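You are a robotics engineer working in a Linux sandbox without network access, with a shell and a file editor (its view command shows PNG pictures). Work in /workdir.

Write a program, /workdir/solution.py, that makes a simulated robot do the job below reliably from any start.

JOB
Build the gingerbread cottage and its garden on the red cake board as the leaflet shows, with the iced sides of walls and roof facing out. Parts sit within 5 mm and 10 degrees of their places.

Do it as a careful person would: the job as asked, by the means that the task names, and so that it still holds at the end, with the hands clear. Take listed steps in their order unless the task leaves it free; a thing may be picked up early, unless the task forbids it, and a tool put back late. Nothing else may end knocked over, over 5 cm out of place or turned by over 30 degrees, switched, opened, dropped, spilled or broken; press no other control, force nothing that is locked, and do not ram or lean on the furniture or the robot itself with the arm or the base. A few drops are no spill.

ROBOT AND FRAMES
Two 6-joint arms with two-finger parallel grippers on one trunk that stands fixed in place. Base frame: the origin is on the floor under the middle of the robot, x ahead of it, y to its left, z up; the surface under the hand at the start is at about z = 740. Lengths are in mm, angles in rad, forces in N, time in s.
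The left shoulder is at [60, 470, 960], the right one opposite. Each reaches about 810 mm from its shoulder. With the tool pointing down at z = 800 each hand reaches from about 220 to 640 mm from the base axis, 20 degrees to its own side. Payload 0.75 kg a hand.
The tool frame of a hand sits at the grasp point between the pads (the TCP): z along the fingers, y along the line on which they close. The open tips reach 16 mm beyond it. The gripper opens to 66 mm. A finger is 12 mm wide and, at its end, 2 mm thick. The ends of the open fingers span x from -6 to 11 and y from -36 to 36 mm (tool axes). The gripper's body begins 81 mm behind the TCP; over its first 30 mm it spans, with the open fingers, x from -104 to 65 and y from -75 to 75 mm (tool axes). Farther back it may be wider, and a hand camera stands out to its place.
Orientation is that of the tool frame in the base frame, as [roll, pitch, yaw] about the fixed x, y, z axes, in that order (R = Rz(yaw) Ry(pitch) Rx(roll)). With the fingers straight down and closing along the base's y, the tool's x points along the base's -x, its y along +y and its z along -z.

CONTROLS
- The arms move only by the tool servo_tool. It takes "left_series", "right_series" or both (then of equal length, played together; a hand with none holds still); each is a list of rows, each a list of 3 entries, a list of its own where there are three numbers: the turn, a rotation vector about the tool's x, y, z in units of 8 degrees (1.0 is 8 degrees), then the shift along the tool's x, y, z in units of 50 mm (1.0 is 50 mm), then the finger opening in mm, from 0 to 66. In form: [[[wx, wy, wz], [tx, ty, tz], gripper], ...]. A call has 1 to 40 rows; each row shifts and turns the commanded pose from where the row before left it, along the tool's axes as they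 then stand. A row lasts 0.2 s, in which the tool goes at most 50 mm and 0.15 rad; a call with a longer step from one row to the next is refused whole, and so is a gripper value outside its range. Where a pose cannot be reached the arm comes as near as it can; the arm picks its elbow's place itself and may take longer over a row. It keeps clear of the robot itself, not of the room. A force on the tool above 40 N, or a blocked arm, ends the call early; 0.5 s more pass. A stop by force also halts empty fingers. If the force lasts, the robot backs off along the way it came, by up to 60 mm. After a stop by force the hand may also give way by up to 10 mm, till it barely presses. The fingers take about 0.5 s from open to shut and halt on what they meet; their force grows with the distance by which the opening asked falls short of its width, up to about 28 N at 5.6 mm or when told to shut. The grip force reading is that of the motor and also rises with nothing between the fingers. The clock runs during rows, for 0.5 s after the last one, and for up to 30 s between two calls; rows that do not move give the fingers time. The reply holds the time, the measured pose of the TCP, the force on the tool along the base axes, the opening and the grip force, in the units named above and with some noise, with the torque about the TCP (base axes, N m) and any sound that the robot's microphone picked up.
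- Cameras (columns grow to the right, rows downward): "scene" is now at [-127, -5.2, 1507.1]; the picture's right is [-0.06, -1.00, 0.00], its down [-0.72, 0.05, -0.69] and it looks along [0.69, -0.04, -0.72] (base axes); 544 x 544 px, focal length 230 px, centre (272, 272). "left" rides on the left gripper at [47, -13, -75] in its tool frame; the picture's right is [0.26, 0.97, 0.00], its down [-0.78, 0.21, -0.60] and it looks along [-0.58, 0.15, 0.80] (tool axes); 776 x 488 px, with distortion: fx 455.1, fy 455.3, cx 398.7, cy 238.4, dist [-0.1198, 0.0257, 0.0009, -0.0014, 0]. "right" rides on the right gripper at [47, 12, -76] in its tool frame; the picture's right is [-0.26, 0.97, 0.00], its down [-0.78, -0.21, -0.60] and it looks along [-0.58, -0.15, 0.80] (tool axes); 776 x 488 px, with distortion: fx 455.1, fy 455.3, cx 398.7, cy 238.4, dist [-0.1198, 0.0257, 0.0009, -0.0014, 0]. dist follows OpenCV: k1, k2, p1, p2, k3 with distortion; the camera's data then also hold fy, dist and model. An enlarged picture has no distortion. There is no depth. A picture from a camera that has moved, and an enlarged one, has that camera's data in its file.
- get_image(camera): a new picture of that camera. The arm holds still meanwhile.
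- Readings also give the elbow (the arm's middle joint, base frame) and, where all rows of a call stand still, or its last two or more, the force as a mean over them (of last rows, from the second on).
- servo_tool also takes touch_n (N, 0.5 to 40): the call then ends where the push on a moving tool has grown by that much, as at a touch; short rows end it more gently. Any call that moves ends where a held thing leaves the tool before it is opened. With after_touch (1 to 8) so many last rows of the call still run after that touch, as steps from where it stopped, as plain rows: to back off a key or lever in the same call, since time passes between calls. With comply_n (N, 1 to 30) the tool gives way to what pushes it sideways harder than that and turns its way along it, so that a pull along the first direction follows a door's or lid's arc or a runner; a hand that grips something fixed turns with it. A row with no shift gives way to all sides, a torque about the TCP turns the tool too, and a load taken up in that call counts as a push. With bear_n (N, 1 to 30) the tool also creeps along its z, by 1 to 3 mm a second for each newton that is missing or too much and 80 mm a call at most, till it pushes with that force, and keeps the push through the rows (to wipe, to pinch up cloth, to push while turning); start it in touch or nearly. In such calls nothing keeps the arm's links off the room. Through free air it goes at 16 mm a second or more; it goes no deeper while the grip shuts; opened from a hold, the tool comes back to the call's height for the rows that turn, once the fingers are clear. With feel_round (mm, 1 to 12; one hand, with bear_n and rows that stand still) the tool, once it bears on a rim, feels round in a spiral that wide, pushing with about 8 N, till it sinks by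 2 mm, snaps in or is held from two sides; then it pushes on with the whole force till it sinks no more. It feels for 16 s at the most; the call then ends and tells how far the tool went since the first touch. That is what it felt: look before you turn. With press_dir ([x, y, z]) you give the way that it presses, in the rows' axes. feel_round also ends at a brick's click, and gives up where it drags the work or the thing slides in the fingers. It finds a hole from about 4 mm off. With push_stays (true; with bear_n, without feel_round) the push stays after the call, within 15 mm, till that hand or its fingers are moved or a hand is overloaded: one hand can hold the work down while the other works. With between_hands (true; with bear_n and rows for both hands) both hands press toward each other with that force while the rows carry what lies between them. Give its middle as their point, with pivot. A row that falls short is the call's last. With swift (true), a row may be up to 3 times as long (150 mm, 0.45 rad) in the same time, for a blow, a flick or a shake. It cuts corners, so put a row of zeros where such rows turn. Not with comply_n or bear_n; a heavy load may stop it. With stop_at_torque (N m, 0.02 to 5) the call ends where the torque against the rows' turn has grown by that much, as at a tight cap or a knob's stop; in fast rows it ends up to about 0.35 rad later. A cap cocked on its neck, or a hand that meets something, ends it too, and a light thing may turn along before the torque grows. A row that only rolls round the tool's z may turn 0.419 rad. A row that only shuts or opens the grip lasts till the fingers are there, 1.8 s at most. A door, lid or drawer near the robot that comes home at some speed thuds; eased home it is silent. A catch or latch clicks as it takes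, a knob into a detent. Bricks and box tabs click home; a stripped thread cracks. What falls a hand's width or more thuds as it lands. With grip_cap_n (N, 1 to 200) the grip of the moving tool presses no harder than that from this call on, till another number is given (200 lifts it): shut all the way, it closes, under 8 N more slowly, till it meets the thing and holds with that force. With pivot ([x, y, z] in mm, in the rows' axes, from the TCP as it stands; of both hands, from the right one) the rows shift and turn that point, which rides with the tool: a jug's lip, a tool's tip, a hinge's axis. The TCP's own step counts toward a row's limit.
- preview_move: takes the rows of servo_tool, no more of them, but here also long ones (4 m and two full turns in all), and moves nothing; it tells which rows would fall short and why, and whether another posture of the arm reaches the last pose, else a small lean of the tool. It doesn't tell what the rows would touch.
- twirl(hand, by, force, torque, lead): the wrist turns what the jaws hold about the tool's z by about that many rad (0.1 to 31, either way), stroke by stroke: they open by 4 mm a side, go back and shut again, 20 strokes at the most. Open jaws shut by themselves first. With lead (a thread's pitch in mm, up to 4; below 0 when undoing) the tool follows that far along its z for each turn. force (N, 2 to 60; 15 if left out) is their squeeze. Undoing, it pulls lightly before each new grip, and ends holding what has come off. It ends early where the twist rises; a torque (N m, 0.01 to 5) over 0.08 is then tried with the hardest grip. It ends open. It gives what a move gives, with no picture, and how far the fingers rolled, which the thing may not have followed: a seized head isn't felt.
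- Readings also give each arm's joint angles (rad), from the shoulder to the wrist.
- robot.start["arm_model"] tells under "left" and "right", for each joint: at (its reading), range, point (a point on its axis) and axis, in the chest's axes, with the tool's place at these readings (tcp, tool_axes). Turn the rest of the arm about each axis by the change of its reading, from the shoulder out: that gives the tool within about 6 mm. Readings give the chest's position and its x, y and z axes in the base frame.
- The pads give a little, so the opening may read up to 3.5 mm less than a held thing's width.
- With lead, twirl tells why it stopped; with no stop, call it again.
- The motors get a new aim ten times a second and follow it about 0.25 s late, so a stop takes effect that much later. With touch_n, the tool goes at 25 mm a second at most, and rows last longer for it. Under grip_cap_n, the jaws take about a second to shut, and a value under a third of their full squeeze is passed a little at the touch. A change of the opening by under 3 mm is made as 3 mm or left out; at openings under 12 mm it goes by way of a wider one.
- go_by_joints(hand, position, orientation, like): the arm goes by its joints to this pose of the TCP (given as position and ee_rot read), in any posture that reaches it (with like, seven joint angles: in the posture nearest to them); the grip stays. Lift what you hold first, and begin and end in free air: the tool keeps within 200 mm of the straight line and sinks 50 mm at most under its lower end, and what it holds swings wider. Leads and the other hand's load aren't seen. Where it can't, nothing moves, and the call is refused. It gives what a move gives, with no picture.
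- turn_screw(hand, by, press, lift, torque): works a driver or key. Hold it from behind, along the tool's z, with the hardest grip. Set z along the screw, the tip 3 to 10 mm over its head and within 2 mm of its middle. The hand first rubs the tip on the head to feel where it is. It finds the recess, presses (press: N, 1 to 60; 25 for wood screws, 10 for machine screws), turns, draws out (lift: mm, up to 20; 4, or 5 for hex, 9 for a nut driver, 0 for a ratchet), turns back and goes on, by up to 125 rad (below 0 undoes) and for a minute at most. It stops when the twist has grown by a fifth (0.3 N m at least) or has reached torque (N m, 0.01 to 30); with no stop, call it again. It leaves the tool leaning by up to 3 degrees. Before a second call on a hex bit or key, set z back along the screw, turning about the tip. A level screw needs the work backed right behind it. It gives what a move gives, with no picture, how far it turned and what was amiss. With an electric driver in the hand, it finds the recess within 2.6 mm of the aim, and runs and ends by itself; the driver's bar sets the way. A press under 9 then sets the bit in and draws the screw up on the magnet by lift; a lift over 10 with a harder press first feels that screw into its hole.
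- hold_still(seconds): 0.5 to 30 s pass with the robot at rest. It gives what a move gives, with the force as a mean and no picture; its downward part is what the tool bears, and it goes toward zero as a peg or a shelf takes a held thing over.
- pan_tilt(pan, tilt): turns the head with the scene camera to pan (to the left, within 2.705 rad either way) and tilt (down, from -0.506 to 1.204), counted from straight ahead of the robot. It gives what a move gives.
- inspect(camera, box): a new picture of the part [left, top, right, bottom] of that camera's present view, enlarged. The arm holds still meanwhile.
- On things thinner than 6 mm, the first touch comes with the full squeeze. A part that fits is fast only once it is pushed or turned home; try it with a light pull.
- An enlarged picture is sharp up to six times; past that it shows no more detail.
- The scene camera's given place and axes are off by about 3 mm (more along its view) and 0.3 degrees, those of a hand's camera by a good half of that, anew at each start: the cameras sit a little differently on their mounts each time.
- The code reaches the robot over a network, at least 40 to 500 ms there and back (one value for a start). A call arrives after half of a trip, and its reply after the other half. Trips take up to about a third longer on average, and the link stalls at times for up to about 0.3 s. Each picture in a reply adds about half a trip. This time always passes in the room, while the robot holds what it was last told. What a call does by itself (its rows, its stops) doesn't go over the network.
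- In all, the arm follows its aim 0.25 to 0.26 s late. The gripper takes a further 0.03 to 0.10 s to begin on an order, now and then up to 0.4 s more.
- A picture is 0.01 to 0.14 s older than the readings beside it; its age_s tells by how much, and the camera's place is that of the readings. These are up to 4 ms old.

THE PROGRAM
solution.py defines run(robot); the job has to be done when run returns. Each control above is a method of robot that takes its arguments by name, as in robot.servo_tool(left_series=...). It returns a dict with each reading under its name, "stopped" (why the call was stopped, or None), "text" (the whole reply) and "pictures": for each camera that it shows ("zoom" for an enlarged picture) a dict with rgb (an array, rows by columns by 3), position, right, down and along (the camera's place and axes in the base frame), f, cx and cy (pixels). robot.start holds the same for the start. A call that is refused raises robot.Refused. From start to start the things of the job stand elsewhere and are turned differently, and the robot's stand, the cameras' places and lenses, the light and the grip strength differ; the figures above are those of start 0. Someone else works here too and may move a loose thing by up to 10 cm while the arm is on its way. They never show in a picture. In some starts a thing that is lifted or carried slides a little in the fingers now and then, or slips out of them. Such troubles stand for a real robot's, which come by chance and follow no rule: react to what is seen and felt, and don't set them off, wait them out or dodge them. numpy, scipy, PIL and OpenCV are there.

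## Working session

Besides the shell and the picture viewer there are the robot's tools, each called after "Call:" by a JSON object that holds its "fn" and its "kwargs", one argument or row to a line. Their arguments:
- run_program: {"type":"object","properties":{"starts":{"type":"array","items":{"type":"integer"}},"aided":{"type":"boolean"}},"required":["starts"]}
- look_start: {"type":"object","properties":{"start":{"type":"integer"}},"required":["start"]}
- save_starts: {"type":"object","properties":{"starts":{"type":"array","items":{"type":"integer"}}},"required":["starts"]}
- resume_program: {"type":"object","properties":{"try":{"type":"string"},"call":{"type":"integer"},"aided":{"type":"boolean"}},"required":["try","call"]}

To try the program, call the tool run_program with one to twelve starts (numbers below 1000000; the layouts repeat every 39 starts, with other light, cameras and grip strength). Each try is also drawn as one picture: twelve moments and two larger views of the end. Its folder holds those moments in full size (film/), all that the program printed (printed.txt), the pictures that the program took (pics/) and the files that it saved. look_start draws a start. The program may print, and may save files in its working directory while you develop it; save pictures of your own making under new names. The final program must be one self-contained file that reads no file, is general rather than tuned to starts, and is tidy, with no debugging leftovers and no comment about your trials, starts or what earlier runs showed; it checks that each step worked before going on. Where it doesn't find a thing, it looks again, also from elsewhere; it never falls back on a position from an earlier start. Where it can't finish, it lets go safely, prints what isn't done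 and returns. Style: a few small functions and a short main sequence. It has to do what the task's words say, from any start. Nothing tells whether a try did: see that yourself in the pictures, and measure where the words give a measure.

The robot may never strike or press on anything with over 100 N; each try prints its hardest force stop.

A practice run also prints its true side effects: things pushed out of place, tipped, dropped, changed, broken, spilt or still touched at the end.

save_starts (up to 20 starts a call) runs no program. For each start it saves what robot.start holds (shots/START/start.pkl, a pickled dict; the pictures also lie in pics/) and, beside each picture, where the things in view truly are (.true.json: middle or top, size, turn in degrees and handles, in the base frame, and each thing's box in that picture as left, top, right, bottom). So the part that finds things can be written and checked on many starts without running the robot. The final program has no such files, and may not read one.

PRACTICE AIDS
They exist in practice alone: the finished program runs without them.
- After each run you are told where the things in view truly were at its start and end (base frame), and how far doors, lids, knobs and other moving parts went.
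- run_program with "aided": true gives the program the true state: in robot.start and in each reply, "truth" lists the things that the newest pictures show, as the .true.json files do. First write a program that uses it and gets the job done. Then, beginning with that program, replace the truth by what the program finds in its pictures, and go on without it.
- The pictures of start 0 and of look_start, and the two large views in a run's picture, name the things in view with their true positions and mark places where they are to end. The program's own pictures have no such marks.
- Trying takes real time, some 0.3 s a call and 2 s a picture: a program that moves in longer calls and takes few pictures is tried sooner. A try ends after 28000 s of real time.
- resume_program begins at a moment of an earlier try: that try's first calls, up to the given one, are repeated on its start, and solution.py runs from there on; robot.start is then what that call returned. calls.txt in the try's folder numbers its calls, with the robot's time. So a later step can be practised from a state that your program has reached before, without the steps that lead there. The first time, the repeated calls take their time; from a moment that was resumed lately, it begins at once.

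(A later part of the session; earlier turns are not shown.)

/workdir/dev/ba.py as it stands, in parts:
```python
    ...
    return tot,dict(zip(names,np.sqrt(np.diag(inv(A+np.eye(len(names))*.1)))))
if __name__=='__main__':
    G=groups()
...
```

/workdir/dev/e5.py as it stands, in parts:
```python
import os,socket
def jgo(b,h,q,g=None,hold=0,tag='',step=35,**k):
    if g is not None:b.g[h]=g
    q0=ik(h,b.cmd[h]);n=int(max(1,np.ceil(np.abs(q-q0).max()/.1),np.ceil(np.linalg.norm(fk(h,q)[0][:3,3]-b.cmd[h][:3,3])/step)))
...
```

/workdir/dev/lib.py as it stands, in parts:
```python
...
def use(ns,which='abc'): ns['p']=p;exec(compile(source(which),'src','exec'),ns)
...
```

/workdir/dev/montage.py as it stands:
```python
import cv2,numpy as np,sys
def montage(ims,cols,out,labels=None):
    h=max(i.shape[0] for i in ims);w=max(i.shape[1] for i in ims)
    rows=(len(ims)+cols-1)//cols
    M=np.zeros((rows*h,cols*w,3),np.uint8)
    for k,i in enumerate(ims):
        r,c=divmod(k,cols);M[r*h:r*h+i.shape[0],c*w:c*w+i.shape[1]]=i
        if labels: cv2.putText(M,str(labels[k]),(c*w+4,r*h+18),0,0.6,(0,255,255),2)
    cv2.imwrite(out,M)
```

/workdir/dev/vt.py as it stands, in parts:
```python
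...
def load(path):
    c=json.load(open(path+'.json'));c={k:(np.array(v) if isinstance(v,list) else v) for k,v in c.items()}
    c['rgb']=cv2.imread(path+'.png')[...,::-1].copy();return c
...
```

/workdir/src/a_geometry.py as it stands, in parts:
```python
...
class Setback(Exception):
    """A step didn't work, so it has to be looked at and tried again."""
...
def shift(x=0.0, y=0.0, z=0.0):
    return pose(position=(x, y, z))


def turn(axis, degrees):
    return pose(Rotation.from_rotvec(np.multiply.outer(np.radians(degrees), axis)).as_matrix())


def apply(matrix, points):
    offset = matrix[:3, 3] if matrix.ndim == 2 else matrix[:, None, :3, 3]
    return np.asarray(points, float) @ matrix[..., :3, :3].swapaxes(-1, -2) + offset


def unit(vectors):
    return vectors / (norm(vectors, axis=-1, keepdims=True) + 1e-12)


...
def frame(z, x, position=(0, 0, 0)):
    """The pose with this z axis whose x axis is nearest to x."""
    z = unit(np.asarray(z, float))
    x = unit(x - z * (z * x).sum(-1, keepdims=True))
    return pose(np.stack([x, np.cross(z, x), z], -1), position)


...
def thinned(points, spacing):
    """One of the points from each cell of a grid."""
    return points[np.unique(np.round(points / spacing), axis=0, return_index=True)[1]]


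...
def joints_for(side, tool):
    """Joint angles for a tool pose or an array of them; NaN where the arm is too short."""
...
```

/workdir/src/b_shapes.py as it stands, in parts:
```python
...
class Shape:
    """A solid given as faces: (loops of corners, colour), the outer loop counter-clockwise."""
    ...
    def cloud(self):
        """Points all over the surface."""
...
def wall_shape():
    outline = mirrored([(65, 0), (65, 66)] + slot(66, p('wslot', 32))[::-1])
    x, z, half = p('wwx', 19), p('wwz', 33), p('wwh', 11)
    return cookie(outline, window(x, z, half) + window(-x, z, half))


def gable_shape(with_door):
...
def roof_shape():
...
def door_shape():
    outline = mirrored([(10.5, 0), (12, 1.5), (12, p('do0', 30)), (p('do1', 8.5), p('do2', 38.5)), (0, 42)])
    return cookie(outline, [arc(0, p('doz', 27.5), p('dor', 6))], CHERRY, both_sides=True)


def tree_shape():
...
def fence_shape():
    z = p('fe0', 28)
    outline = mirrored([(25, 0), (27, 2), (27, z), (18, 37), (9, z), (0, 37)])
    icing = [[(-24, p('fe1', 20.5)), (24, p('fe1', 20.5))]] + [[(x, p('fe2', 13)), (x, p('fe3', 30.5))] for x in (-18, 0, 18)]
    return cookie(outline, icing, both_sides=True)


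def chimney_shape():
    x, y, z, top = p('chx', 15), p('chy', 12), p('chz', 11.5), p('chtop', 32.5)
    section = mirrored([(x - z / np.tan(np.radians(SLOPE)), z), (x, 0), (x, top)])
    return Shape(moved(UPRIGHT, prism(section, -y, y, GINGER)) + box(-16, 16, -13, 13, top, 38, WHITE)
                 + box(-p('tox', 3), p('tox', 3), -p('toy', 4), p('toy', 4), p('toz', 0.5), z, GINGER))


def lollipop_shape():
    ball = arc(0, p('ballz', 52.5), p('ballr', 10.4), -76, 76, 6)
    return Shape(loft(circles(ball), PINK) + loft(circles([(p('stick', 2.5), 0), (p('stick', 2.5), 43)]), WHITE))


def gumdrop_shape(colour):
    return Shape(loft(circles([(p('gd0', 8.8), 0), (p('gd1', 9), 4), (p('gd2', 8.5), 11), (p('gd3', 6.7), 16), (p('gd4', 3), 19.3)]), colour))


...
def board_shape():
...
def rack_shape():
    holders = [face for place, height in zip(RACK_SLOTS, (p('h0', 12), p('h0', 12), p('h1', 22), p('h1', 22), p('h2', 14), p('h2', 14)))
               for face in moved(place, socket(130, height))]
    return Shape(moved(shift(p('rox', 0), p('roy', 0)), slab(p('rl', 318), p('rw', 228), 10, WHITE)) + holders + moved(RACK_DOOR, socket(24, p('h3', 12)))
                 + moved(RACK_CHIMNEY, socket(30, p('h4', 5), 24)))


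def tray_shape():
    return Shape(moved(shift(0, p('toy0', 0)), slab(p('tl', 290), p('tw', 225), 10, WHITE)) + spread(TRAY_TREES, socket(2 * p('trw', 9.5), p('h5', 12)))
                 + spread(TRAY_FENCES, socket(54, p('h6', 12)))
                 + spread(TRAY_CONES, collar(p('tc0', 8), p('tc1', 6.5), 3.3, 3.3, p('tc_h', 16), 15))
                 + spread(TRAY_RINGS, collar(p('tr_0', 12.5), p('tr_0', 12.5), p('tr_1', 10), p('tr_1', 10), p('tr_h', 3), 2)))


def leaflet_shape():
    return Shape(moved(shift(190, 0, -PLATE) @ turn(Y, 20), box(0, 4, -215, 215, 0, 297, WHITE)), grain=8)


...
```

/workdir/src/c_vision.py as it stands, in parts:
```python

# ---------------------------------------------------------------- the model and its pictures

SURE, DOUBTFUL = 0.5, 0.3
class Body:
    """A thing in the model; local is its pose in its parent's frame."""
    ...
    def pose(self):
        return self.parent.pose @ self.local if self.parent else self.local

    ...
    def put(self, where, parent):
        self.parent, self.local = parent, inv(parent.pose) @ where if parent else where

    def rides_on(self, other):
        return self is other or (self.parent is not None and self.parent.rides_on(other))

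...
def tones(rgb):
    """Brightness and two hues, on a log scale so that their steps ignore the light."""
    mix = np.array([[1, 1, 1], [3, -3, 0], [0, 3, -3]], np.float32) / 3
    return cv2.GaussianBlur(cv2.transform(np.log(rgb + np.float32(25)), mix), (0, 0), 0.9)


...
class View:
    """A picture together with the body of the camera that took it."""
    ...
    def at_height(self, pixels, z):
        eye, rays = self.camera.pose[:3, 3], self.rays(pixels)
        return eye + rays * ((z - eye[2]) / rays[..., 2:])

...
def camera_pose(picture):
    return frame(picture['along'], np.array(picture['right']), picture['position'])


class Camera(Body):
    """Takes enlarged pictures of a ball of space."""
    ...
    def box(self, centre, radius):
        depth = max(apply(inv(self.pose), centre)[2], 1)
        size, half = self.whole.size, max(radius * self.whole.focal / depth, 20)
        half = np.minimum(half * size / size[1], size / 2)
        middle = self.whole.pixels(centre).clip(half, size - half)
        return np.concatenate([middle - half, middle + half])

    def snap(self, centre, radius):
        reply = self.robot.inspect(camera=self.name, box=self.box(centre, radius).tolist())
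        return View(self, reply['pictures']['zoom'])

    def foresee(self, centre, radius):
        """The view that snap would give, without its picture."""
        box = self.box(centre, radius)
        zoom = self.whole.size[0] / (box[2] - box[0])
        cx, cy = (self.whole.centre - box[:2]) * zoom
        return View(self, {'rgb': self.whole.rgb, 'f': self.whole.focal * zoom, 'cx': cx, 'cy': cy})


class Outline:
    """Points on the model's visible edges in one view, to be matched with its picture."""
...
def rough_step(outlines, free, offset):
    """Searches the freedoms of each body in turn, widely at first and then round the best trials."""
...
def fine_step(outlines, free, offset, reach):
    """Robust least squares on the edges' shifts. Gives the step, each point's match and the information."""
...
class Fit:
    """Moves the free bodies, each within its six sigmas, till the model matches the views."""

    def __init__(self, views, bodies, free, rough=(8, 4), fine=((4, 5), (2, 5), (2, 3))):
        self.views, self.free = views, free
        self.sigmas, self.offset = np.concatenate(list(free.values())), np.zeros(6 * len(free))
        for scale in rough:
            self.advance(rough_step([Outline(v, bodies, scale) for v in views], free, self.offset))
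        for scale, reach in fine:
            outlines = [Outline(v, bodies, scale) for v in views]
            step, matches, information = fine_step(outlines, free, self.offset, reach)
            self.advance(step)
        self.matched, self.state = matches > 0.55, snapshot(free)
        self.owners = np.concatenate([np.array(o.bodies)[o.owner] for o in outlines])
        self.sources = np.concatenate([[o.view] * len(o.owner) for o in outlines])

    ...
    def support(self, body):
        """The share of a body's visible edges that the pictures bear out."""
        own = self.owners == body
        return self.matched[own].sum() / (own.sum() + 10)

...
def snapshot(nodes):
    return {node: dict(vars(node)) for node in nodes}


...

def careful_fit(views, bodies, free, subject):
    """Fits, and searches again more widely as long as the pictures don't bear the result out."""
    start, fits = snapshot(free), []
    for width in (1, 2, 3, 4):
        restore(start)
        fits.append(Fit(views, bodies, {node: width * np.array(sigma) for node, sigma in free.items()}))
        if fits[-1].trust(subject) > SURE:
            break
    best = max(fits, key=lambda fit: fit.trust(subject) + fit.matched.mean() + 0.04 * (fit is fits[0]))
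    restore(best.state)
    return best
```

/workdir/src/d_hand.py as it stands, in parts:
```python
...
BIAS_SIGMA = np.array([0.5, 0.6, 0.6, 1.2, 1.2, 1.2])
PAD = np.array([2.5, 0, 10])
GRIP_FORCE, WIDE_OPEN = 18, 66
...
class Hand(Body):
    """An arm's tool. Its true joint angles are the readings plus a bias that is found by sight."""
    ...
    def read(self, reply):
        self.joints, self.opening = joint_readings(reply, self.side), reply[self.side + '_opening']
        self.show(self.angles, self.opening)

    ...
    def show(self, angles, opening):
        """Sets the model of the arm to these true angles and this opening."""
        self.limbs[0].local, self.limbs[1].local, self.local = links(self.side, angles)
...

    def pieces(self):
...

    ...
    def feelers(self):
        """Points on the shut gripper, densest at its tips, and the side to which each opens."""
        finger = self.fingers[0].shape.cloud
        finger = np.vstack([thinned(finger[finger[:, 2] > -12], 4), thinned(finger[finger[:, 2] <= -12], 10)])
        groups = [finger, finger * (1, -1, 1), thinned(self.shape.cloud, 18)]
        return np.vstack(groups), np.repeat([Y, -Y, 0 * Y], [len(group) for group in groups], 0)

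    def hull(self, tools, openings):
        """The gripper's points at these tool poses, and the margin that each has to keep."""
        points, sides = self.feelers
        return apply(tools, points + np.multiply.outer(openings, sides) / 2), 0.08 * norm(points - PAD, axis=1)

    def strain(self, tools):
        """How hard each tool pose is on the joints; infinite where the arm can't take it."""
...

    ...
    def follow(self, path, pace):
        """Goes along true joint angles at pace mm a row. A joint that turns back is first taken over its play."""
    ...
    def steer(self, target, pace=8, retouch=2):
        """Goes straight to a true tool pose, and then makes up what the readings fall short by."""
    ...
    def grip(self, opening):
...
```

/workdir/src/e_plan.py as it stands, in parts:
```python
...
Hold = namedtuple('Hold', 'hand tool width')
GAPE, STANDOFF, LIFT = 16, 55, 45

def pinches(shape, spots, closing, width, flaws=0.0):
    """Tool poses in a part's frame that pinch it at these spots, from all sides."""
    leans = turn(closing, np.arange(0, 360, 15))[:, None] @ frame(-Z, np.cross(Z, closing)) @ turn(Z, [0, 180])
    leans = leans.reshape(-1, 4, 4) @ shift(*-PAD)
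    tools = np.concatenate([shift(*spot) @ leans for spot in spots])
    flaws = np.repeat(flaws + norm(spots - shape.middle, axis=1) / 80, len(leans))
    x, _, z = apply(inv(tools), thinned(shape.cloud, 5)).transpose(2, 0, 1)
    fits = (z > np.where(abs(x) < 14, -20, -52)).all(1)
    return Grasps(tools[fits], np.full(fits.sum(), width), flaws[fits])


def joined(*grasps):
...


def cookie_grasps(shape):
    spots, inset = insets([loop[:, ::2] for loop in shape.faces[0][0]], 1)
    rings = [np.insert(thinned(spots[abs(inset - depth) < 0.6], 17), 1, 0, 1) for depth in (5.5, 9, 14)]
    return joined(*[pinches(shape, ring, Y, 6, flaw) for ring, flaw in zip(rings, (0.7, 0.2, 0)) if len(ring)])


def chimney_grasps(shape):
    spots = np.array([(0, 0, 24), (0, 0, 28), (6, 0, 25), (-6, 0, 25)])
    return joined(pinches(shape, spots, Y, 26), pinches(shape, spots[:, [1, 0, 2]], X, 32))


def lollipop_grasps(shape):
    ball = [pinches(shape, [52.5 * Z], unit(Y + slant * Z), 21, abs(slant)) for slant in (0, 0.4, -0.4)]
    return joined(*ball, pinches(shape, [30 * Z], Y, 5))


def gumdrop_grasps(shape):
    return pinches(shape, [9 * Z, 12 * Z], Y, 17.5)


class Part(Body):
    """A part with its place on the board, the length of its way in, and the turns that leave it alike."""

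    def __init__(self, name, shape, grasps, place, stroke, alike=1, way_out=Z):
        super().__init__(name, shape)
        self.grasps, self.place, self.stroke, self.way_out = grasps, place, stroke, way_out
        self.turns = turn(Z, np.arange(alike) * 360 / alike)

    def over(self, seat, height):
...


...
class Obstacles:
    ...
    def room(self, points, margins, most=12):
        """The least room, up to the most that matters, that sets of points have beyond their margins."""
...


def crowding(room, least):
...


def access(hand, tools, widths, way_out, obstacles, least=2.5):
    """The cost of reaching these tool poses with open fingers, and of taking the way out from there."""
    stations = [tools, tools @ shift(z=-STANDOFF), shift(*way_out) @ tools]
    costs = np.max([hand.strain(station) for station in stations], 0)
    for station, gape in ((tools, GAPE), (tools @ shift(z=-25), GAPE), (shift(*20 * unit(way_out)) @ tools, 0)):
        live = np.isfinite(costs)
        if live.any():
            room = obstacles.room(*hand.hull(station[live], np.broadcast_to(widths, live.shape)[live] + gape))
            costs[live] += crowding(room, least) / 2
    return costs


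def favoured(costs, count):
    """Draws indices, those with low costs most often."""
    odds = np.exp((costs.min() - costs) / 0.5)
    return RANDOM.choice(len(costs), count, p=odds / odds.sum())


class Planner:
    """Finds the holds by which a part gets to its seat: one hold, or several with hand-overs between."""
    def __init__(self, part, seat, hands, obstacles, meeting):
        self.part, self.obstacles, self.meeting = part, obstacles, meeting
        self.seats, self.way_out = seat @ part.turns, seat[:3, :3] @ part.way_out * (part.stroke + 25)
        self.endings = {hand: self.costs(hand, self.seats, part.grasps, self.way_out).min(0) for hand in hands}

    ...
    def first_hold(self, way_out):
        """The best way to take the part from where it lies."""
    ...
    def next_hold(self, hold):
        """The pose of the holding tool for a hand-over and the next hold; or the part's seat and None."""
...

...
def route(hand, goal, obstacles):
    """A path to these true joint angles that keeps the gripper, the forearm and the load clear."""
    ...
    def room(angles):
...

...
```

```bash
cd /workdir && cat > src/f_bench.py <<'E'


# ---------------------------------------------------------------- the table and what is on it

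ON_TABLE = np.array([1, 1, 0.01, 0.01, 0.01, 0.35])
RESTING = np.array([1.5, 1.5, 1, 2, 2, 2])
SIGHT = 105


def kit(rack, tray):
    """The parts in the leaflet's order. The cookies start in their holders; the sweets have to be found."""
    def batch(name, shape, grasps, places, stroke, plate=None, holders=(), **more):
        grasps = grasps(shape)
        parts = [Part(name, shape, grasps, place, stroke, **more) for place in places]
        for part, holder in zip(parts, holders):
            part.parent, part.local = plate, holder
        return parts

    sides = [HOUSE @ turn(Z, 180), HOUSE]
    slope = shift(z=PEAK) @ turn(X, SLOPE - 90) @ shift(y=-3, z=-91.7)
    front, back = HOUSE @ shift(x=-45) @ ACROSS, HOUSE @ shift(x=45) @ turn(Z, 90)
    walls = batch('side wall', wall_shape(), cookie_grasps, [s @ shift(y=-45) for s in sides], 9, rack, RACK_SLOTS[:2])
    gables = (batch('door gable', gable_shape(True), cookie_grasps, [front], 66, rack, RACK_SLOTS[4:], bearers=walls)
              + batch('window gable', gable_shape(False), cookie_grasps, [back], 66, rack, RACK_SLOTS[5:], bearers=walls))
    roofs = batch('roof panel', roof_shape(), cookie_grasps, [s @ slope for s in sides], 10, rack, RACK_SLOTS[2:],
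                  bearers=gables, way_out=-Y)
    return (walls + gables + batch('door', door_shape(), cookie_grasps, [DOOR_PLACE], 11.5, rack, [RACK_DOOR], alike=2) + roofs
            + batch('chimney', chimney_shape(), chimney_grasps, [HOUSE @ shift(z=PEAK - 4.8) @ ACROSS], 12, rack,
                    [RACK_CHIMNEY], alike=2, bearers=roofs)
            + batch('tree', tree_shape(), cookie_grasps, TREE_PLACES, 12, tray, TRAY_TREES[::-1], alike=2)
            + batch('lollipop', lollipop_shape(), lollipop_grasps, LOLLIPOP_PLACES, 16.3, alike=24)
            + batch('fence', fence_shape(), cookie_grasps, FENCE_PLACES, 11.5, tray, TRAY_FENCES[::-1], alike=2)
            + batch('purple gumdrop', gumdrop_shape(PURPLE), gumdrop_grasps, RING_PLACES[:2], 5.5, alike=24)
            + batch('yellow gumdrop', gumdrop_shape(YELLOW), gumdrop_grasps, RING_PLACES[2:], 5.5, alike=24))


def patches(view, colour, tolerance):
    """The pixels of each patch of this hue, the largest patch first."""
    hues, wanted = tones(view.rgb)[..., 1:], tones(np.uint8([[colour]]))[0, 0, 1:]
    mask = cv2.morphologyEx(np.uint8(norm(hues - wanted, axis=2) < tolerance), cv2.MORPH_OPEN, np.ones((3, 3)))
    count, labels = cv2.connectedComponents(mask)
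    return sorted((np.argwhere(labels == k)[:, ::-1] + 0.5 for k in range(1, count)), key=len, reverse=True)


class Bench:
    """The robot and its model of the table."""

    def __init__(self, robot):
        self.hands = left, right = Hand(robot, 'left'), Hand(robot, 'right')
        left.other, right.other = right, left
        self.eye = Camera(robot, 'scene', None, camera_pose(robot.start['pictures']['scene']))
        self.table = Body('table')
        self.board, self.rack, self.tray = self.plates = [
            Body(name, shape) for name, shape in (('board', board_shape()), ('rack', rack_shape()), ('tray', tray_shape()))]
        self.fixtures = [Body('trunk', Shape(box(60, 180, -600, 600, 825, 835, DARK), 12), sharp=False),
                         Body('leaflet', leaflet_shape(), sharp=False)]
        self.parts = kit(self.rack, self.tray)

    def bodies(self, *left_out):
        """All that has been found, but for these bodies and what belongs to them."""
        arms = [piece for hand in self.hands if hand not in left_out for piece in hand.pieces()]
        things = [thing for thing in self.plates + self.parts if thing.parent] + self.fixtures
        return arms + [thing for thing in things if not any(thing.rides_on(body) for body in left_out)]

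    def holder(self, part):
        return next((hand for hand in self.hands if hand.load is part), None)

    def seat(self, part):
        """Where a part has to end: its place, moved along with the parts that bear it."""
        board = self.board.pose
        offsets = [body.centre - apply(board @ body.place, body.shape.middle) for body in part.bearers]
        return shift(*np.mean(offsets or [0 * Z], 0)) @ board @ part.place

    def travel(self, hand, tool):
        goal = joints_for(hand.side, tool)
        if np.isnan(goal).any():
            raise Setback(f'too far for the {hand.side} arm')
        if abs(goal - hand.angles).max() > 0.06:
            hand.follow(route(hand, goal, Obstacles(self.bodies(hand))), pace=38)

    def park(self, hand):
        self.travel(hand, frame(-Z, -X, SHOULDER[hand.side] + (240, 0, 50)))

    def survey(self):
        """Finds the board by its colour and the two plates beside it, and lines up the head's camera."""
        for hand in self.hands:
            self.park(hand)
        view = self.eye.snap((480, 0, TABLE), 450)
        spots = view.at_height(patches(view, RED, 0.35)[0], TABLE + PLATE)
        middle, views = (spots.min(0) + spots.max(0)) / 2, []
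        for plate, side in zip(self.plates, (0, 1, -1)):
            plate.put(shift(*middle + side * 287 * Y - abs(side) * 10 * X), self.table)
        self.fixtures[1].local = shift(*middle)
        for plate in self.plates:
            views.append(self.eye.snap(plate.centre, 200))
            if careful_fit(views[-1:], self.bodies(), {plate: 10 * ON_TABLE}, plate).support(plate) < DOUBTFUL:
                raise Setback(f'the {plate.name} is not to be seen')
        Fit(views, self.bodies(), {self.eye: (3, 3, 5, 0.3, 0.3, 0.3)} | dict.fromkeys(self.plates, 3 * ON_TABLE), rough=())

    def calibrate(self, hand):
        """Finds an arm's bias and how its camera sits."""
        self.travel(hand, frame(-Z, -X, SHOULDER[hand.side] * (0, 0.4, 1) + (self.board.centre[0] - 150) * X))
        views = [self.eye.snap(hand.fingers[0].centre, SIGHT), hand.camera.snap(hand.pose[:3, 3], SIGHT)]
        for doubt in (3, 1):
            careful_fit(views, self.bodies(), {hand: doubt * BIAS_SIGMA, hand.camera: (1, 1, 1, 0.1, 0.1, 0.1)},
                        hand.fingers[0])
        self.park(hand)

    def freedoms(self, part):
        """The ways in which a part may have strayed from its model."""
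        hand = self.holder(part)
        if hand:
            wobble = 1 if part.name not in ('lollipop', 'purple gumdrop', 'yellow gumdrop') else 3
            return {hand.pinch: (2, 0.3, 2, wobble, 3, wobble)}
        return {part: RESTING}

    def look(self, part, hands):
        """Fits the hands, the part and what lies round it to new pictures."""
        centre = part.centre
        views = [camera.snap(centre, SIGHT) for camera in [self.eye] + [hand.camera for hand in hands]]
        free = {hand: hand.doubt * BIAS_SIGMA for hand in hands} | self.freedoms(part)
        near = {body: 0.3 * RESTING for body in part.bearers if norm(body.centre - centre) < 150}
        near |= {plate: 0.5 * ON_TABLE for plate in self.plates if norm(plate.centre - centre) < 190}
        fit = careful_fit(views, self.bodies(), free, part, near)
        for hand in hands:
            hand.doubt = 0.3
        return fit

    def watch(self, hand, part):
        """Brings a free hand to where its camera adds most to what the other cameras see of a part."""
        centre, obstacles = part.centre, Obstacles(self.bodies(hand))
        eyes = centre + unit(abs(RANDOM.normal(size=(4000, 3)) + 0.4 * Z) * RANDOM.choice((-1, 1), (4000, 3)) ** (1, 1, 2)) * RANDOM.uniform(260, 420, (4000, 1))
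        tools = frame(centre - eyes, RANDOM.normal(size=eyes.shape), eyes) @ inv(hand.camera.local)
        tools = tools[favoured(hand.strain(tools), 60)]
        points, margins = hand.hull(tools, np.full(len(tools), WIDE_OPEN))
        tools = tools[obstacles.room(points[:, ::4], margins[::4], 45) >= 45][:14]
        free, blurs = {part: np.full(6, 3.0), hand: BIAS_SIGMA}, []
        for tool in tools:
            hand.show(joints_for(hand.side, tool), WIDE_OPEN)
            views = [camera.foresee(centre, SIGHT) for camera in (self.eye, hand.camera)]
            rates = np.concatenate([Outline(view, self.bodies(), 4).rates(free) for view in views])
            blurs.append(np.diag(inv(rates.T @ rates + np.eye(12)))[:6].sum())
        hand.show(hand.angles, hand.opening)
        if blurs:
            hand.grip(WIDE_OPEN)
            self.travel(hand, tools[np.argmin(blurs)])
        return [hand] if blurs else []
E
cat > src/g_skills.py <<'E'


# ---------------------------------------------------------------- skills

def nearest(poses, to):
    return poses[gap(poses, to)[1].argmin()]


def misfit(part, target):
    """How far a part is short of a pose along its way in, and how far its foot is off that way."""
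    foot = part.shape.cloud[part.shape.cloud @ part.way_out < (part.shape.cloud @ part.way_out).min() + 12]
    offsets = apply(inv(target) @ part.pose, foot) - foot
    along = offsets @ part.way_out
    return along.max(), norm(offsets - np.outer(along, part.way_out), axis=1).max()


def see(bench, part, hands):
    if bench.look(part, hands).support(part) < DOUBTFUL:
        raise Setback(f'the {part.name} is not where it was thought to be')


def take(bench, part, hold, onlookers=()):
    """Brings open fingers round a part by sight and shuts them."""
    hand = hold.hand
    hand.grip(hold.width + GAPE)
    bench.travel(hand, part.pose @ hold.tool @ shift(z=-STANDOFF))
    for back in (25, 0, 0, 0):
        see(bench, part, [hand, *onlookers])
        distance, degrees = gap(hand.pose, part.pose @ hold.tool)
        if distance + degrees < 3:
            break
        hand.steer(part.pose @ hold.tool @ shift(z=-back))
    hand.grip(0)
    if not hold.width - 4 < hand.opening < hold.width + 3:
        hand.grip(hold.width + GAPE)
        raise Setback(f'the fingers missed the {part.name}')
    hand.load, hand.width, hand.pinch.local = part, hold.width, shift(*PAD)
    part.put(hand.pose @ inv(hold.tool), hand.pinch)


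def let_go(hand):
    """Opens the fingers and draws them away."""
    hand.load = None
    hand.grip(hand.width + GAPE)
    hand.steer(hand.pose @ shift(z=-STANDOFF), retouch=0)


def planner(bench, part):
    meeting = np.array([bench.board.centre[0] - 90, 0, 950])
    return Planner(part, bench.seat(part), bench.hands, Obstacles(bench.bodies(part, *bench.hands)), meeting)


def pick_up(bench, part):
    see(bench, part, [])
    hold = planner(bench, part).first_hold(LIFT * Z)
    bench.park(hold.hand.other)
    take(bench, part, hold)
    hold.hand.steer(shift(z=LIFT) @ hold.hand.pose, retouch=0)


def hand_over(bench, part, meeting, hold):
    giver = hold.hand.other
    bench.travel(giver, meeting)
    see(bench, part, [giver])
    take(bench, part, hold, [giver])
    let_go(giver)


def ease_in(bench, part, hand, planned):
    """Lowers a part to its seat in steps, with a look and a correction at each."""
    def seat():
        return nearest(bench.seat(part) @ part.turns, planned)

    def tool_at(height):
        return part.over(seat(), height) @ inv(part.pose) @ hand.pose

    def go_to(height, retouch):
        hand.steer(tool_at(height), pace=5, retouch=retouch)
        see(bench, part, hands)
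        return misfit(part, part.over(seat(), height))

    bench.travel(hand, tool_at(part.stroke + HOVER))
    hands = bench.watch(hand.other, part) + [hand]
    see(bench, part, hands)
    for above in (15, 8, 5, 4.5, 4, 4, 4):
        if go_to(part.stroke + above, 2)[1] < 1.2 and above < 10:
            break
    depths = np.linspace(max(part.stroke - 6, 0), 0, int(part.stroke / 15) + 1 + (part.stroke > 10))
    for height in [*depths[:-1], -0.3, -0.3]:
        short, aside = go_to(height, 0)
        if short > 4.5 or aside > 4:
            hand.steer(tool_at(part.stroke + HOVER), retouch=0)
            raise Setback(f'the {part.name} has caught on its way in')
        if height < 0 and short < 1.8:
            break
    part.put(part.pose, bench.board)
    let_go(hand)
    see(bench, part, hands)


def is_seated(bench, part):
    seats = bench.board.pose @ part.place @ part.turns
    distance, degrees = gap(nearest(seats, part.pose) @ shift(*part.shape.middle), part.pose @ shift(*part.shape.middle))
    return not bench.holder(part) and distance < 3.5 and degrees < 8


def advance(bench, part):
    """Takes a part one stage nearer to its seat."""
    hand = bench.holder(part)
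    if not hand:
        return pick_up(bench, part)
    see(bench, part, [hand])
    bench.park(hand.other)
    where, taker = planner(bench, part).next_hold(Hold(hand, inv(part.pose) @ hand.pose, hand.width))
    return hand_over(bench, part, where, taker) if taker else ease_in(bench, part, hand, where)


def install(bench, part):
    for _ in range(12):
        try:
            advance(bench, part)
        except Setback as setback:
            print(f'Trying again: {setback}.')
        if is_seated(bench, part):
            return True
    return False


def run(robot):
    bench = Bench(robot)
    bench.survey()
    for hand in bench.hands:
        bench.calibrate(hand)
    for part in bench.parts:
        if part.parent and not install(bench, part):
            print(f'Not done: the {part.name}.')
            break
    for hand in bench.hands:
        bench.park(hand)
E
python - <<'E'
f='/workdir/src/e_plan.py';s=open(f).read()
s=s.replace("GAPE, STANDOFF, LIFT = 16, 55, 45","GAPE, STANDOFF, LIFT, HOVER = 16, 55, 45, 30")
s=s.replace("(part.stroke + 25)","(part.stroke + HOVER)")
s=s.replace("stroke, alike=1, way_out=Z):","stroke, alike=1, way_out=Z, bearers=()):")
s=s.replace("        self.turns = turn(Z, np.arange(alike) * 360 / alike)","        self.turns, self.bearers = turn(Z, np.arange(alike) * 360 / alike), bearers")
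s=s.replace("    flaws = np.repeat(flaws + norm(spots - shape.middle","    flaws = np.repeat(flaws + norm(np.array(spots) - shape.middle")
open(f,'w').write(s)
f='/workdir/src/c_vision.py';s=open(f).read()
i=s.index("    def __init__(self, views, bodies, free, rough")
j=s.index("        self.matched, self.state")
s=s[:i]+'''    def __init__(self, views, bodies, sought, steady={}, rough=(8, 4)):
        self.views, self.free = views, sought | steady
        self.sigmas = np.concatenate(list(self.free.values()))
        self.offset = np.zeros(len(self.sigmas))
        for scale in rough:
            self.advance(rough_step([Outline(v, bodies, scale) for v in views], sought, self.offset))
        for scale, reach in ((4, 5), (2, 5), (2, 3)):
            outlines = [Outline(v, bodies, scale) for v in views]
            step, matches, _ = fine_step(outlines, self.free, self.offset, reach)
            self.advance(step)
'''+s[j:].replace("snapshot(free)\n        self.owners","snapshot(self.free)\n        self.owners")
s=s.replace("def careful_fit(views, bodies, free, subject):","def careful_fit(views, bodies, sought, subject, steady={}):")
s=s.replace("start, fits = snapshot(free), []","start, fits = snapshot(sought | steady), []")
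s=s.replace("{node: width * np.array(sigma) for node, sigma in free.items()}))","{node: width * np.array(sigma) for node, sigma in sought.items()}, steady))")
open(f,'w').write(s)
f='/workdir/dev/lib.py';s=open(f).read()
open(f,'w').write("import os\nfor k in('OMP_NUM_THREADS','OPENBLAS_NUM_THREADS'): os.environ[k]='1'\n"+s)
E
cat > dev/layouts.py <<'E'
import sys;sys.path.insert(0,'/workdir/dev')
from lib import *
np.set_printoptions(precision=2,suppress=True,linewidth=200)
use(globals(),'abcdefg')
class R:
    def __init__(s,n): s.start=pickle.load(open(f'/workdir/shots/{n}/start.pkl','rb'))
out={}
B=Bench(R(0));sh=B.board.shape
for n in range(39):
    st=R(n).start;tr=json.load(open(f'/workdir/shots/{n}/pics/000_scene.true.json'))['things']
    w=min((t for t in tr if 'wall' in t['name']),key=lambda t:t['centre'][0]);t=sorted([t for t in tr if 'tree' in t['name']],key=lambda t:t['centre'][1])
    rack=shift(*w['centre'][:2],752)@turn(Z,w['yaw'])@inv(RACK_SLOTS[0])
    f=sorted([t for t in tr if 'fence' in t['name']],key=lambda t:t['centre'][1])[-1]
    tray=shift(*f['centre'][:2],752)@turn(Z,f['yaw'])@inv(TRAY_FENCES[0])
    mid=(rack[:3,3]+tray[:3,3])/2+[10,0,0]
    cam=Body('c',local=camera_pose(st['pictures']['scene']));v=View(cam,st['pictures']['scene'])
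    b=Body('b',sh,None,shift(*mid));H=[Hand(R(n),h) for h in('left','right')]
    pic=dict(st['pictures']['scene']);pic['rgb']=cv2.resize(pic['rgb'],None,fx=3,fy=3,interpolation=cv2.INTER_CUBIC)
    for k in('f','cx','cy'): pic[k]*=3
    Fit([View(cam,pic)],[b]+H[0].pieces()+H[1].pieces(),{b:[8,8,.01,.01,.01,.01]})
    out[n]=dict(board=b.local,rack=rack,tray=tray,truth=tr)
    print(n,b.local[:2,3].round(),rack[:2,3].round(),w['yaw']+90,tray[:2,3].round(),f['yaw']+90,len(t))
pickle.dump(out,open('/workdir/dev/layouts.pkl','wb'))
E
time python dev/layouts.py
```

```text
0 [589. -83.] [574. 212.] 3.0 [ 575. -375.] 0.0 3
1 [543. -86.] [532. 204.] -6.0 [ 525. -375.] 0.0 3
2 [495. -81.] [478. 201.] 3.0 [ 469. -377.] 1.0 3
3 [483. -89.] [475. 200.] 0.0 [ 481. -370.] -2.0 3
4 [484. -82.] [478. 199.] -1.0 [ 475. -375.] 0.0 3
5 [579. -40.] [574. 258.] 2.0 [ 572. -334.] -1.0 3
6 [ 488. -138.] [475. 150.] 0.0 [ 453. -419.] 3.0 3
7 [535. -37.] [525. 250.] 0.0 [ 525. -325.] 0.0 3
8 [531.  20.] [526. 319.] 8.0 [ 528. -269.] 2.0 3
9 [434.  66.] [424. 351.] 3.0 [ 425. -225.] 0.0 3
10 [592.  70.] [578. 351.] -3.0 [ 563. -234.] -5.0 3
11 [ 433. -134.] [435. 147.] -3.0 [ 425. -425.] 0.0 3
12 [439.  15.] [424. 315.] 6.0 [ 425. -275.] 0.0 3
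13 [431. -74.] [436. 194.] 0.0 [ 425. -375.] 0.0 3
14 [578. -31.] [587. 258.] -1.0 [ 555. -336.] -4.0 3
15 [490. -84.] [475. 198.] 2.0 [ 475. -375.] 0.0 3
16 [ 433. -137.] [428. 147.] 1.0 [ 425. -425.] 0.0 3
17 [433. -83.] [429. 197.] -3.0 [ 425. -375.] 0.0 3
18 [ 439. -139.] [425. 161.] 3.0 [ 407. -416.] -3.0 3
19 [485. -39.] [484. 257.] 6.0 [ 457. -324.] 0.0 3
20 [484.  65.] [472. 362.] 9.0 [ 471. -237.] -8.0 3
21 [433.  68.] [430. 349.] -4.0 [ 425. -225.] 0.0 3
22 [484. -86.] [475. 200.] 0.0 [ 486. -379.] -3.0 3
23 [540. -88.] [527. 199.] 0.0 [ 525. -375.] 0.0 3
24 [479. -30.] [475. 264.] 3.0 [ 486. -333.] 2.0 3
25 [ 537. -139.] [525. 150.] 0.0 [ 525. -425.] 0.0 3
26 [535.  17.] [534. 305.] 0.0 [ 526. -280.] 8.0 3
27 [484.  59.] [478. 358.] -2.0 [ 468. -234.] 2.0 3
28 [434.  16.] [425. 300.] 0.0 [ 425. -275.] 0.0 3
29 [542. -40.] [524. 249.] 3.0 [ 525. -325.] 0.0 3
30 [536. -88.] [525. 200.] 0.0 [ 525. -375.] 0.0 3
31 [ 482. -138.] [479. 140.] -2.0 [ 460. -435.] 4.0 3
32 [536.  11.] [525. 300.] 0.0 [ 524. -277.] 5.0 3
33 [481. -75.] [475. 200.] 0.0 [ 475. -375.] 0.0 3
34 [582. -80.] [575. 193.] 3.0 [ 575. -375.] 0.0 3
35 [430. -81.] [436. 208.] 1.0 [ 425. -375.] 0.0 3
36 [ 434. -130.] [428. 154.] 3.0 [ 425. -425.] 0.0 3
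37 [432. -82.] [431. 215.] 2.0 [ 432. -385.] 7.0 3
38 [437.  73.] [425. 350.] 0.0 [ 400. -222.] -2.0 3
real	0m11.143s
user	0m10.572s
sys	0m0.772s
```

```bash
cd /workdir && cat > dev/pt.py <<'E'
import sys;sys.path.insert(0,'/workdir/dev')
from lib import *
np.set_printoptions(precision=2,suppress=True,linewidth=200)
use(globals(),'abcdefg')
class R:
    def __init__(s,n): s.start=pickle.load(open(f'/workdir/shots/{n}/start.pkl','rb'))
LAY=pickle.load(open('/workdir/dev/layouts.pkl','rb'))
def setup(n,bx=None,rx=None,tx=None,B=None):
    B=B or Bench(R(n));L=LAY[n];b=L['board'].copy();b[:2,3]=np.round((b[:2,3]-[35,15])/50)*50+[35,15]
    B.fixtures[1].local=b.copy();r=L['rack'].copy();t=L['tray'].copy()
    if bx: b[0,3]=min(b[0,3],bx)
    if rx: r[0,3]=min(r[0,3],rx)
    if tx: t[0,3]=min(t[0,3],tx)
    for p_,m in zip(B.plates,(b,r,t)): p_.put(m,B.table)
    def place(part,t):
        part.put(shift(*t['centre'])@turn(Z,t['yaw'])@turn(Y,t['tilt'])@shift(*-part.shape.middle),B.table)
    lol=[t for t in L['truth'] if 'lolli' in t['name']];gum=[t for t in L['truth'] if 'gum' in t['name']]
    for part,t in zip([p_ for p_ in B.parts if 'lolli' in p_.name],lol): place(part,t)
    for part,t in zip([p_ for p_ in B.parts if 'gum' in p_.name],gum): place(part,t)
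    return B
def report(B,part):
    P=planner(B,part);log=[];orig=P.relay
    def relay(hand,starts,count,**k):
        r=orig(hand,starts,count,**k);log.append((r[0],hand.side[0]+hand.other.side[0]+hand.side[0]*(count-1)));return r
    P.relay=relay;ob=P.best;info={}
    def best(options):
        for h,s,d in options: log.append((d.min(),h.side[0]));info[h.side[0]]=(s.flaws.min(),P.endings[h].min())
        return ob(options)
    P.best=best
    try: P.first_hold(LIFT*Z)
    except Setback: pass
    c,k=min(log)
    return f'{k}{c:.1f}' if np.isfinite(c) else 'XX('+('p' if min(v[0] for v in info.values())==np.inf else '')+('e' if min(v[1] for v in info.values())==np.inf else '')+')'
if __name__=='__main__':
    lim=eval(sys.argv[2])
    for n in eval(sys.argv[1]):
        t0=time.time();B=setup(n,*lim);o=[]
        for part in B.parts:
            if part.parent: o.append(part.name.split()[0][:4]+':'+report(B,part))
            part.put(B.board.pose@part.place,B.board)
        print(n,B.board.pose[:2,3],' '.join(o),f'{time.time()-t0:.0f}s',flush=True)
E
(timeout 560 python dev/pt.py "[11,17,28,21,6]" "[None]" > tmp/p1.txt 2>&1 & timeout 560 python dev/pt.py "[3,24,27,25,26]" "[None]" > tmp/p2.txt 2>&1; wait); cat tmp/p1.txt tmp/p2.txt
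```

```text
11 [ 435. -135.] side:r0.5 side:lr4.0 door:l0.8 wind:lr4.9 door:XX() roof:r3.6 roof:XX(e) chim:l1.6 tree:rl5.0 tree:r0.9 tree:r0.6 loll:XX(p) loll:XX(p) fenc:r2.0 fenc:r2.0 purp:XX(e) 61s
17 [435. -85.] side:r0.8 side:lr3.9 door:l0.7 wind:lr5.6 door:XX() roof:r3.7 roof:XX(e) chim:l0.4 tree:rl4.8 tree:r1.9 tree:r0.6 loll:r1.2 loll:XX(p) fenc:r2.0 fenc:r2.0 purp:XX(e) 63s
28 [435.  15.] side:l0.5 side:l0.8 door:l0.7 wind:lr4.3 door:lrl8.8 roof:lr4.9 roof:XX(e) chim:l0.2 tree:rl4.9 tree:rl5.1 tree:r0.6 loll:XX(p) loll:XX(p) fenc:r2.1 fenc:r2.0 purp:XX() 63s
21 [435.  65.] side:l0.5 side:l0.5 door:l0.7 wind:l1.0 door:lrl8.8 roof:l3.4 roof:XX(e) chim:l0.2 tree:rl4.9 tree:rl4.8 tree:r0.6 loll:XX(p) loll:XX(p) fenc:r2.5 fenc:r2.0 purp:XX(p) 63s
6 [ 485. -135.] side:r0.5 side:lr4.7 door:l2.0 wind:XX() door:XX() roof:r3.6 roof:lr5.3 chim:lr3.9 tree:XX(e) tree:r1.8 tree:r0.6 loll:XX(p) loll:rlr7.8 fenc:r2.0 fenc:r2.0 purp:XX(e) 60s
3 [485. -85.] side:r0.9 side:lr4.2 door:l0.8 wind:XX() door:XX() roof:r4.0 roof:lr5.3 chim:lr3.9 tree:rl5.4 tree:rl4.7 tree:r0.6 loll:XX(p) loll:XX(p) fenc:r2.0 fenc:r2.0 purp:XX(e) 57s
24 [485. -35.] side:l0.6 side:lr3.8 door:l0.7 wind:lr6.1 door:lrl9.8 roof:lr4.2 roof:lr5.3 chim:l0.4 tree:rl4.8 tree:rl4.9 tree:r0.6 loll:r0.5 loll:r1.7 fenc:r2.1 fenc:r2.0 purp:XX(e) 60s
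27 [485.  65.] side:l0.5 side:l0.6 door:l0.7 wind:lrl7.6 door:lrl8.9 roof:l3.5 roof:XX(e) chim:l0.2 tree:rl4.9 tree:rl4.8 tree:r1.1 loll:XX(p) loll:XX(p) fenc:rl5.8 fenc:r2.0 purp:r1.9 55s
25 [ 535. -135.] side:r0.6 side:lr4.9 door:lr3.7 wind:XX(p) door:XX() roof:r3.7 roof:lr5.6 chim:lr3.7 tree:XX(e) tree:XX(e) tree:r0.6 loll:r1.4 loll:XX(p) fenc:r2.0 fenc:r2.0 purp:XX(pe) 41s
26 [535.  15.] side:l0.5 side:l3.5 door:l0.7 wind:XX(pe) door:l1.4 roof:lr4.8 roof:lr5.6 chim:l0.9 tree:XX(e) tree:rl4.9 tree:XX(e) loll:rlr8.2 loll:XX(p) fenc:r3.2 fenc:r2.0 purp:XX(pe) 44s
```

```bash
cd /workdir && python - <<'E'
f='/workdir/src/d_hand.py';s=open(f).read()
s=s.replace("PAD = np.array([2.5, 0, 10])","PAD = np.array([2.5, 0, 12])")
s=s.replace('''        groups = [finger, finger * (1, -1, 1), thinned(self.shape.cloud, 18)]
        return np.vstack(groups), np.repeat([Y, -Y, 0 * Y], [len(group) for group in groups], 0)
''','''        groups = [finger, finger * (1, -1, 1), thinned(self.shape.cloud, 18)]
        points, sides = np.vstack(groups), np.repeat([Y, -Y, 0 * Y], [len(group) for group in groups], 0)
        order = np.argsort(-points[:, 2])
        return points[order], sides[order]
''')
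s=s.replace('''    def hull(self, tools, openings):
        """The gripper's points at these tool poses, and the margin that each has to keep."""
        points, sides = self.feelers
''','''    def hull(self, tools, openings, share=slice(None)):
        """The gripper's points at these tool poses, from the tips back, and the margin that each has to keep."""
        points, sides = self.feelers[0][share], self.feelers[1][share]
''')
open(f,'w').write(s)
f='/workdir/src/e_plan.py';s=open(f).read()
i=s.index("def access(");j=s.index("def favoured")
s=s[:i]+'''def access(hand, tools, widths, way_out, obstacles, least=2.5):
    """The cost of reaching these tool poses with open fingers, and of taking the way out from there."""
    costs = np.max([hand.strain(t) for t in (tools, tools @ shift(z=-STANDOFF), shift(*way_out) @ tools)], 0)
    rooms, widths = np.full((2,) + costs.shape, 12.0), np.broadcast_to(widths, costs.shape)
    stations = [(0, tools, 0), (0, tools, GAPE), (1, tools @ shift(z=-25), GAPE), (1, shift(*20 * unit(way_out)) @ tools, 0)]
    for share in (slice(0, 30), slice(30, None, 9), slice(31, None, 2)):
        for k, station, gape in stations:
            live = np.isfinite(costs) & (rooms.min(0) > least)
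            if live.any():
                room = obstacles.room(*hand.hull(station[live], widths[live] + gape, share))
                rooms[k, live] = np.minimum(rooms[k, live], room)
    return costs + crowding(rooms, least).mean(0)


'''+s[j:]
s=s.replace("for depth in (5.5, 9, 14)]","for depth in (5, 9, 14)]")
s=s.replace('''def chimney_grasps''','''def door_grasps(shape):
    return joined(cookie_grasps(shape), pinches(shape, [8 * Z, 20 * Z, 25 * Z], X, 24, 0.5))


def chimney_grasps''')
s=s.replace("pinches(shape, [9 * Z, 12 * Z], Y, 17.5)","pinches(shape, [9 * Z, 11.5 * Z, 14 * Z], Y, 17.5, np.array([0, 0.1, 0.4]))")
open(f,'w').write(s)
f='/workdir/src/f_bench.py';s=open(f).read()
s=s.replace("door_shape(), cookie_grasps","door_shape(), door_grasps")
open(f,'w').write(s)
E
cat > dev/pt2.py <<'E'
from pt import *
n=int(sys.argv[1]);idx=eval(sys.argv[2]);B=setup(n,*eval(sys.argv[3]))
print(len(B.hands[0].feelers[0]),B.hands[0].feelers[0][[0,15,29,60]])
for i,part in enumerate(B.parts):
    if i in idx:
        t0=time.time();P=planner(B,part);g=part.grasps;print(i,part.name,len(g.tools),f'{time.time()-t0:.1f}s')
        for h in B.hands:
            for nm,poses,way in (('pick',part.pose@part.turns,LIFT*Z),('place',P.seats,P.way_out)):
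                T=poses[:,None]@g.tools
                ik=np.max([h.strain(t) for t in (T,T@shift(z=-STANDOFF),shift(*way)@T)],0);c=P.costs(h,poses,g,way)
                v,k=np.unravel_index(c.argmin(),c.shape)
                print('  ',h.side,nm,'ik ok',np.isfinite(ik).sum(),'ok',np.isfinite(c).sum(),*(('best',c.min().round(2),'ik',ik[v,k].round(2),'pad',apply(g.tools[k],PAD),'z',T[v,k,:3,2],'x',T[v,k,:3,0],'q',joints_for(h.side,T[v,k])) if np.isfinite(c.min()) else ()))
        t0=time.time();print('  ',report(B,part),f'{time.time()-t0:.1f}s')
    part.put(B.board.pose@part.place,B.board)
E
cd dev; python pt2.py 17 "[3,4,5,6,11,12,13,15]" "[None]"
```

```text
600 [[ 8.27 -0.52 18.09]
 [-3.47  0.24 15.12]
 [ 2.4   0.04 12.15]
 [-0.54 -5.93  4.07]]
3 window gable 1229 0.9s
   left pick ik ok 350 ok 276 best 0.35 ik 0.0 pad [-17.37   0.    77.34] z [-0.05 -0.96 -0.26] x [ 0.01  0.26 -0.97] q [ 0.15  1.    1.24  1.42  1.33 -2.21]
   left place ik ok 66 ok 23 best 1.31 ik 0.62 pad [26.3   0.   78.33] z [ 0.   -0.87 -0.5 ] x [-0.    0.5  -0.87] q [ 0.64  1.13  0.77  1.15  0.86 -1.57]
   right pick ik ok 0 ok 0
   right place ik ok 343 ok 122 best 0.35 ik 0.0 pad [-17.37   0.    77.34] z [-0.    0.71 -0.71] x [-0.   -0.71 -0.71] q [ 0.44  0.79  1.3   0.94  0.91 -1.68]
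   lr5.5 2.0s
4 door 358 0.2s
   left pick ik ok 259 ok 60 best 0.4 ik 0.02 pad [-3.36  0.   26.37] z [ 0.  0. -1.] x [-1.    0.05  0.  ] q [ 0.58  0.29  2.21 -0.    0.64  0.53]
   left place ik ok 48 ok 0
   right pick ik ok 0 ok 0
   right place ik ok 208 ok 15 best 0.37 ik 0.0 pad [-3.36  0.   26.37] z [ 0.71  0.   -0.71] x [0.71 0.   0.71] q [ 1.08  0.65  1.82 -1.3   0.7  -1.  ]
   XX() 0.8s
5 roof panel 1221 0.3s
   left pick ik ok 548 ok 407 best 0.34 ik 0.0 pad [-8.44  0.   72.22] z [ 0.  0. -1.] x [0.05 1.   0.  ] q [ 0.7   0.48  1.66 -0.    1.   -0.93]
   left place ik ok 20 ok 0
   right pick ik ok 124 ok 44 best 0.65 ik 0.02 pad [43.17  0.   71.23] z [ 0.04  0.71 -0.71] x [-0.04 -0.71 -0.71] q [ 0.94  0.98  0.94  0.69  0.64 -1.01]
   right place ik ok 249 ok 62 best 0.34 ik 0.0 pad [-8.44  0.   72.22] z [-0.    0.77 -0.64] x [-1. -0.  0.] q [ 0.51  0.71  1.43  1.1   0.85 -0.2 ]
   r3.6 2.0s
6 roof panel 1221 0.1s
   left pick ik ok 545 ok 387 best 0.34 ik 0.0 pad [-8.44  0.   72.22] z [ 0.  0. -1.] x [0.05 1.   0.  ] q [ 0.63  0.61  1.42 -0.    1.1  -0.99]
   left place ik ok 104 ok 5 best 1.87 ik 0.0 pad [-60.04   0.    60.34] z [ 0.87 -0.38 -0.32] x [0.5  0.66 0.56] q [ 1.23  0.98  1.18 -1.71  0.77 -0.11]
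   right pick ik ok 65 ok 11 best 0.79 ik 0.11 pad [43.17  0.   78.15] z [ 0.05  0.86 -0.5 ] x [-0.03 -0.5  -0.87] q [ 0.83  1.07  0.9   1.21  0.63 -1.52]
   right place ik ok 346 ok 9 best 1.81 ik 0.0 pad [-60.04   0.    60.34] z [ 0.87 -0.38 -0.32] x [-0.5  -0.66 -0.56] q [ 1.19  0.82  1.51 -1.31  1.37  1.37]
   l3.3 2.3s
11 lollipop 173 7.7s
   left pick ik ok 0 ok 0
   left place ik ok 1159 ok 744 best 0.2 ik 0.0 pad [ 0.  0. 30.] z [ 0.25  0.07 -0.97] x [0.93 0.25 0.26] q [ 1.05  0.89  1.07 -0.28  1.12 -1.72]
   right pick ik ok 1335 ok 108 best 0.5 ik 0.0 pad [ 0.   0.  52.5] z [ 0.01  0.02 -1.  ] x [-0.5  -0.87 -0.02] q [ 0.63  0.47  1.96  0.01  0.7  -0.43]
   right place ik ok 1056 ok 518 best 0.2 ik 0.0 pad [ 0.  0. 30.] z [ 0.25  0.07 -0.97] x [0.93 0.25 0.26] q [ 1.04  0.86  1.13 -0.22  0.97 -2.25]
   r1.0 8.3s
12 lollipop 173 6.2s
   left pick ik ok 0 ok 0
   left place ik ok 116 ok 32 best 0.76 ik 0.47 pad [ 0.   0.  52.5] z [ 0.68 -0.68 -0.26] x [-0.18  0.18 -0.97] q [ 1.22  1.12  1.08 -2.21  0.53  2.41]
   right pick ik ok 901 ok 4 best 0.67 ik 0.0 pad [ 0.   0.  52.5] z [-0.1  -0.01 -0.99] x [-0.99 -0.07  0.1 ] q [0.21 0.87 1.17 0.02 1.2  0.14]
   right place ik ok 1719 ok 970 best 0.2 ik 0.0 pad [ 0.  0. 30.] z [-0.07  0.25 -0.97] x [-0.25  0.93  0.26] q [0.6  0.51 1.82 0.36 0.76 1.65]
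   r1.0 6.1s
13 fence 514 0.8s
   left pick ik ok 0 ok 0
   left place ik ok 292 ok 87 best 0.87 ik 0.0 pad [-4.42  0.   26.29] z [-0.  0. -1.] x [ 0. -1. -0.] q [1.03 0.81 1.22 0.   1.11 2.6 ]
   right pick ik ok 502 ok 134 best 0.94 ik 0.03 pad [-4.42  0.   26.29] z [ 0.  0. -1.] x [ 0. -1.  0.] q [ 0.17  0.26  2.26  0.    0.62 -1.4 ]
   right place ik ok 277 ok 72 best 0.87 ik 0.0 pad [-4.42  0.   26.29] z [-0.  0. -1.] x [ 0. -1. -0.] q [ 1.05  0.9   1.04  0.    1.2  -0.52]
   r1.8 1.6s
15 purple gumdrop 144 0.1s
   left pick ik ok 0 ok 0
   left place ik ok 484 ok 0
   right pick ik ok 1278 ok 152 best 0.37 ik 0.01 pad [ 0.   0.  11.5] z [ 0.  0. -1.] x [-1.    0.03  0.  ] q [0.37 0.41 2.06 0.   0.67 0.41]
   right place ik ok 978 ok 0
   XX(e) 1.3s
```

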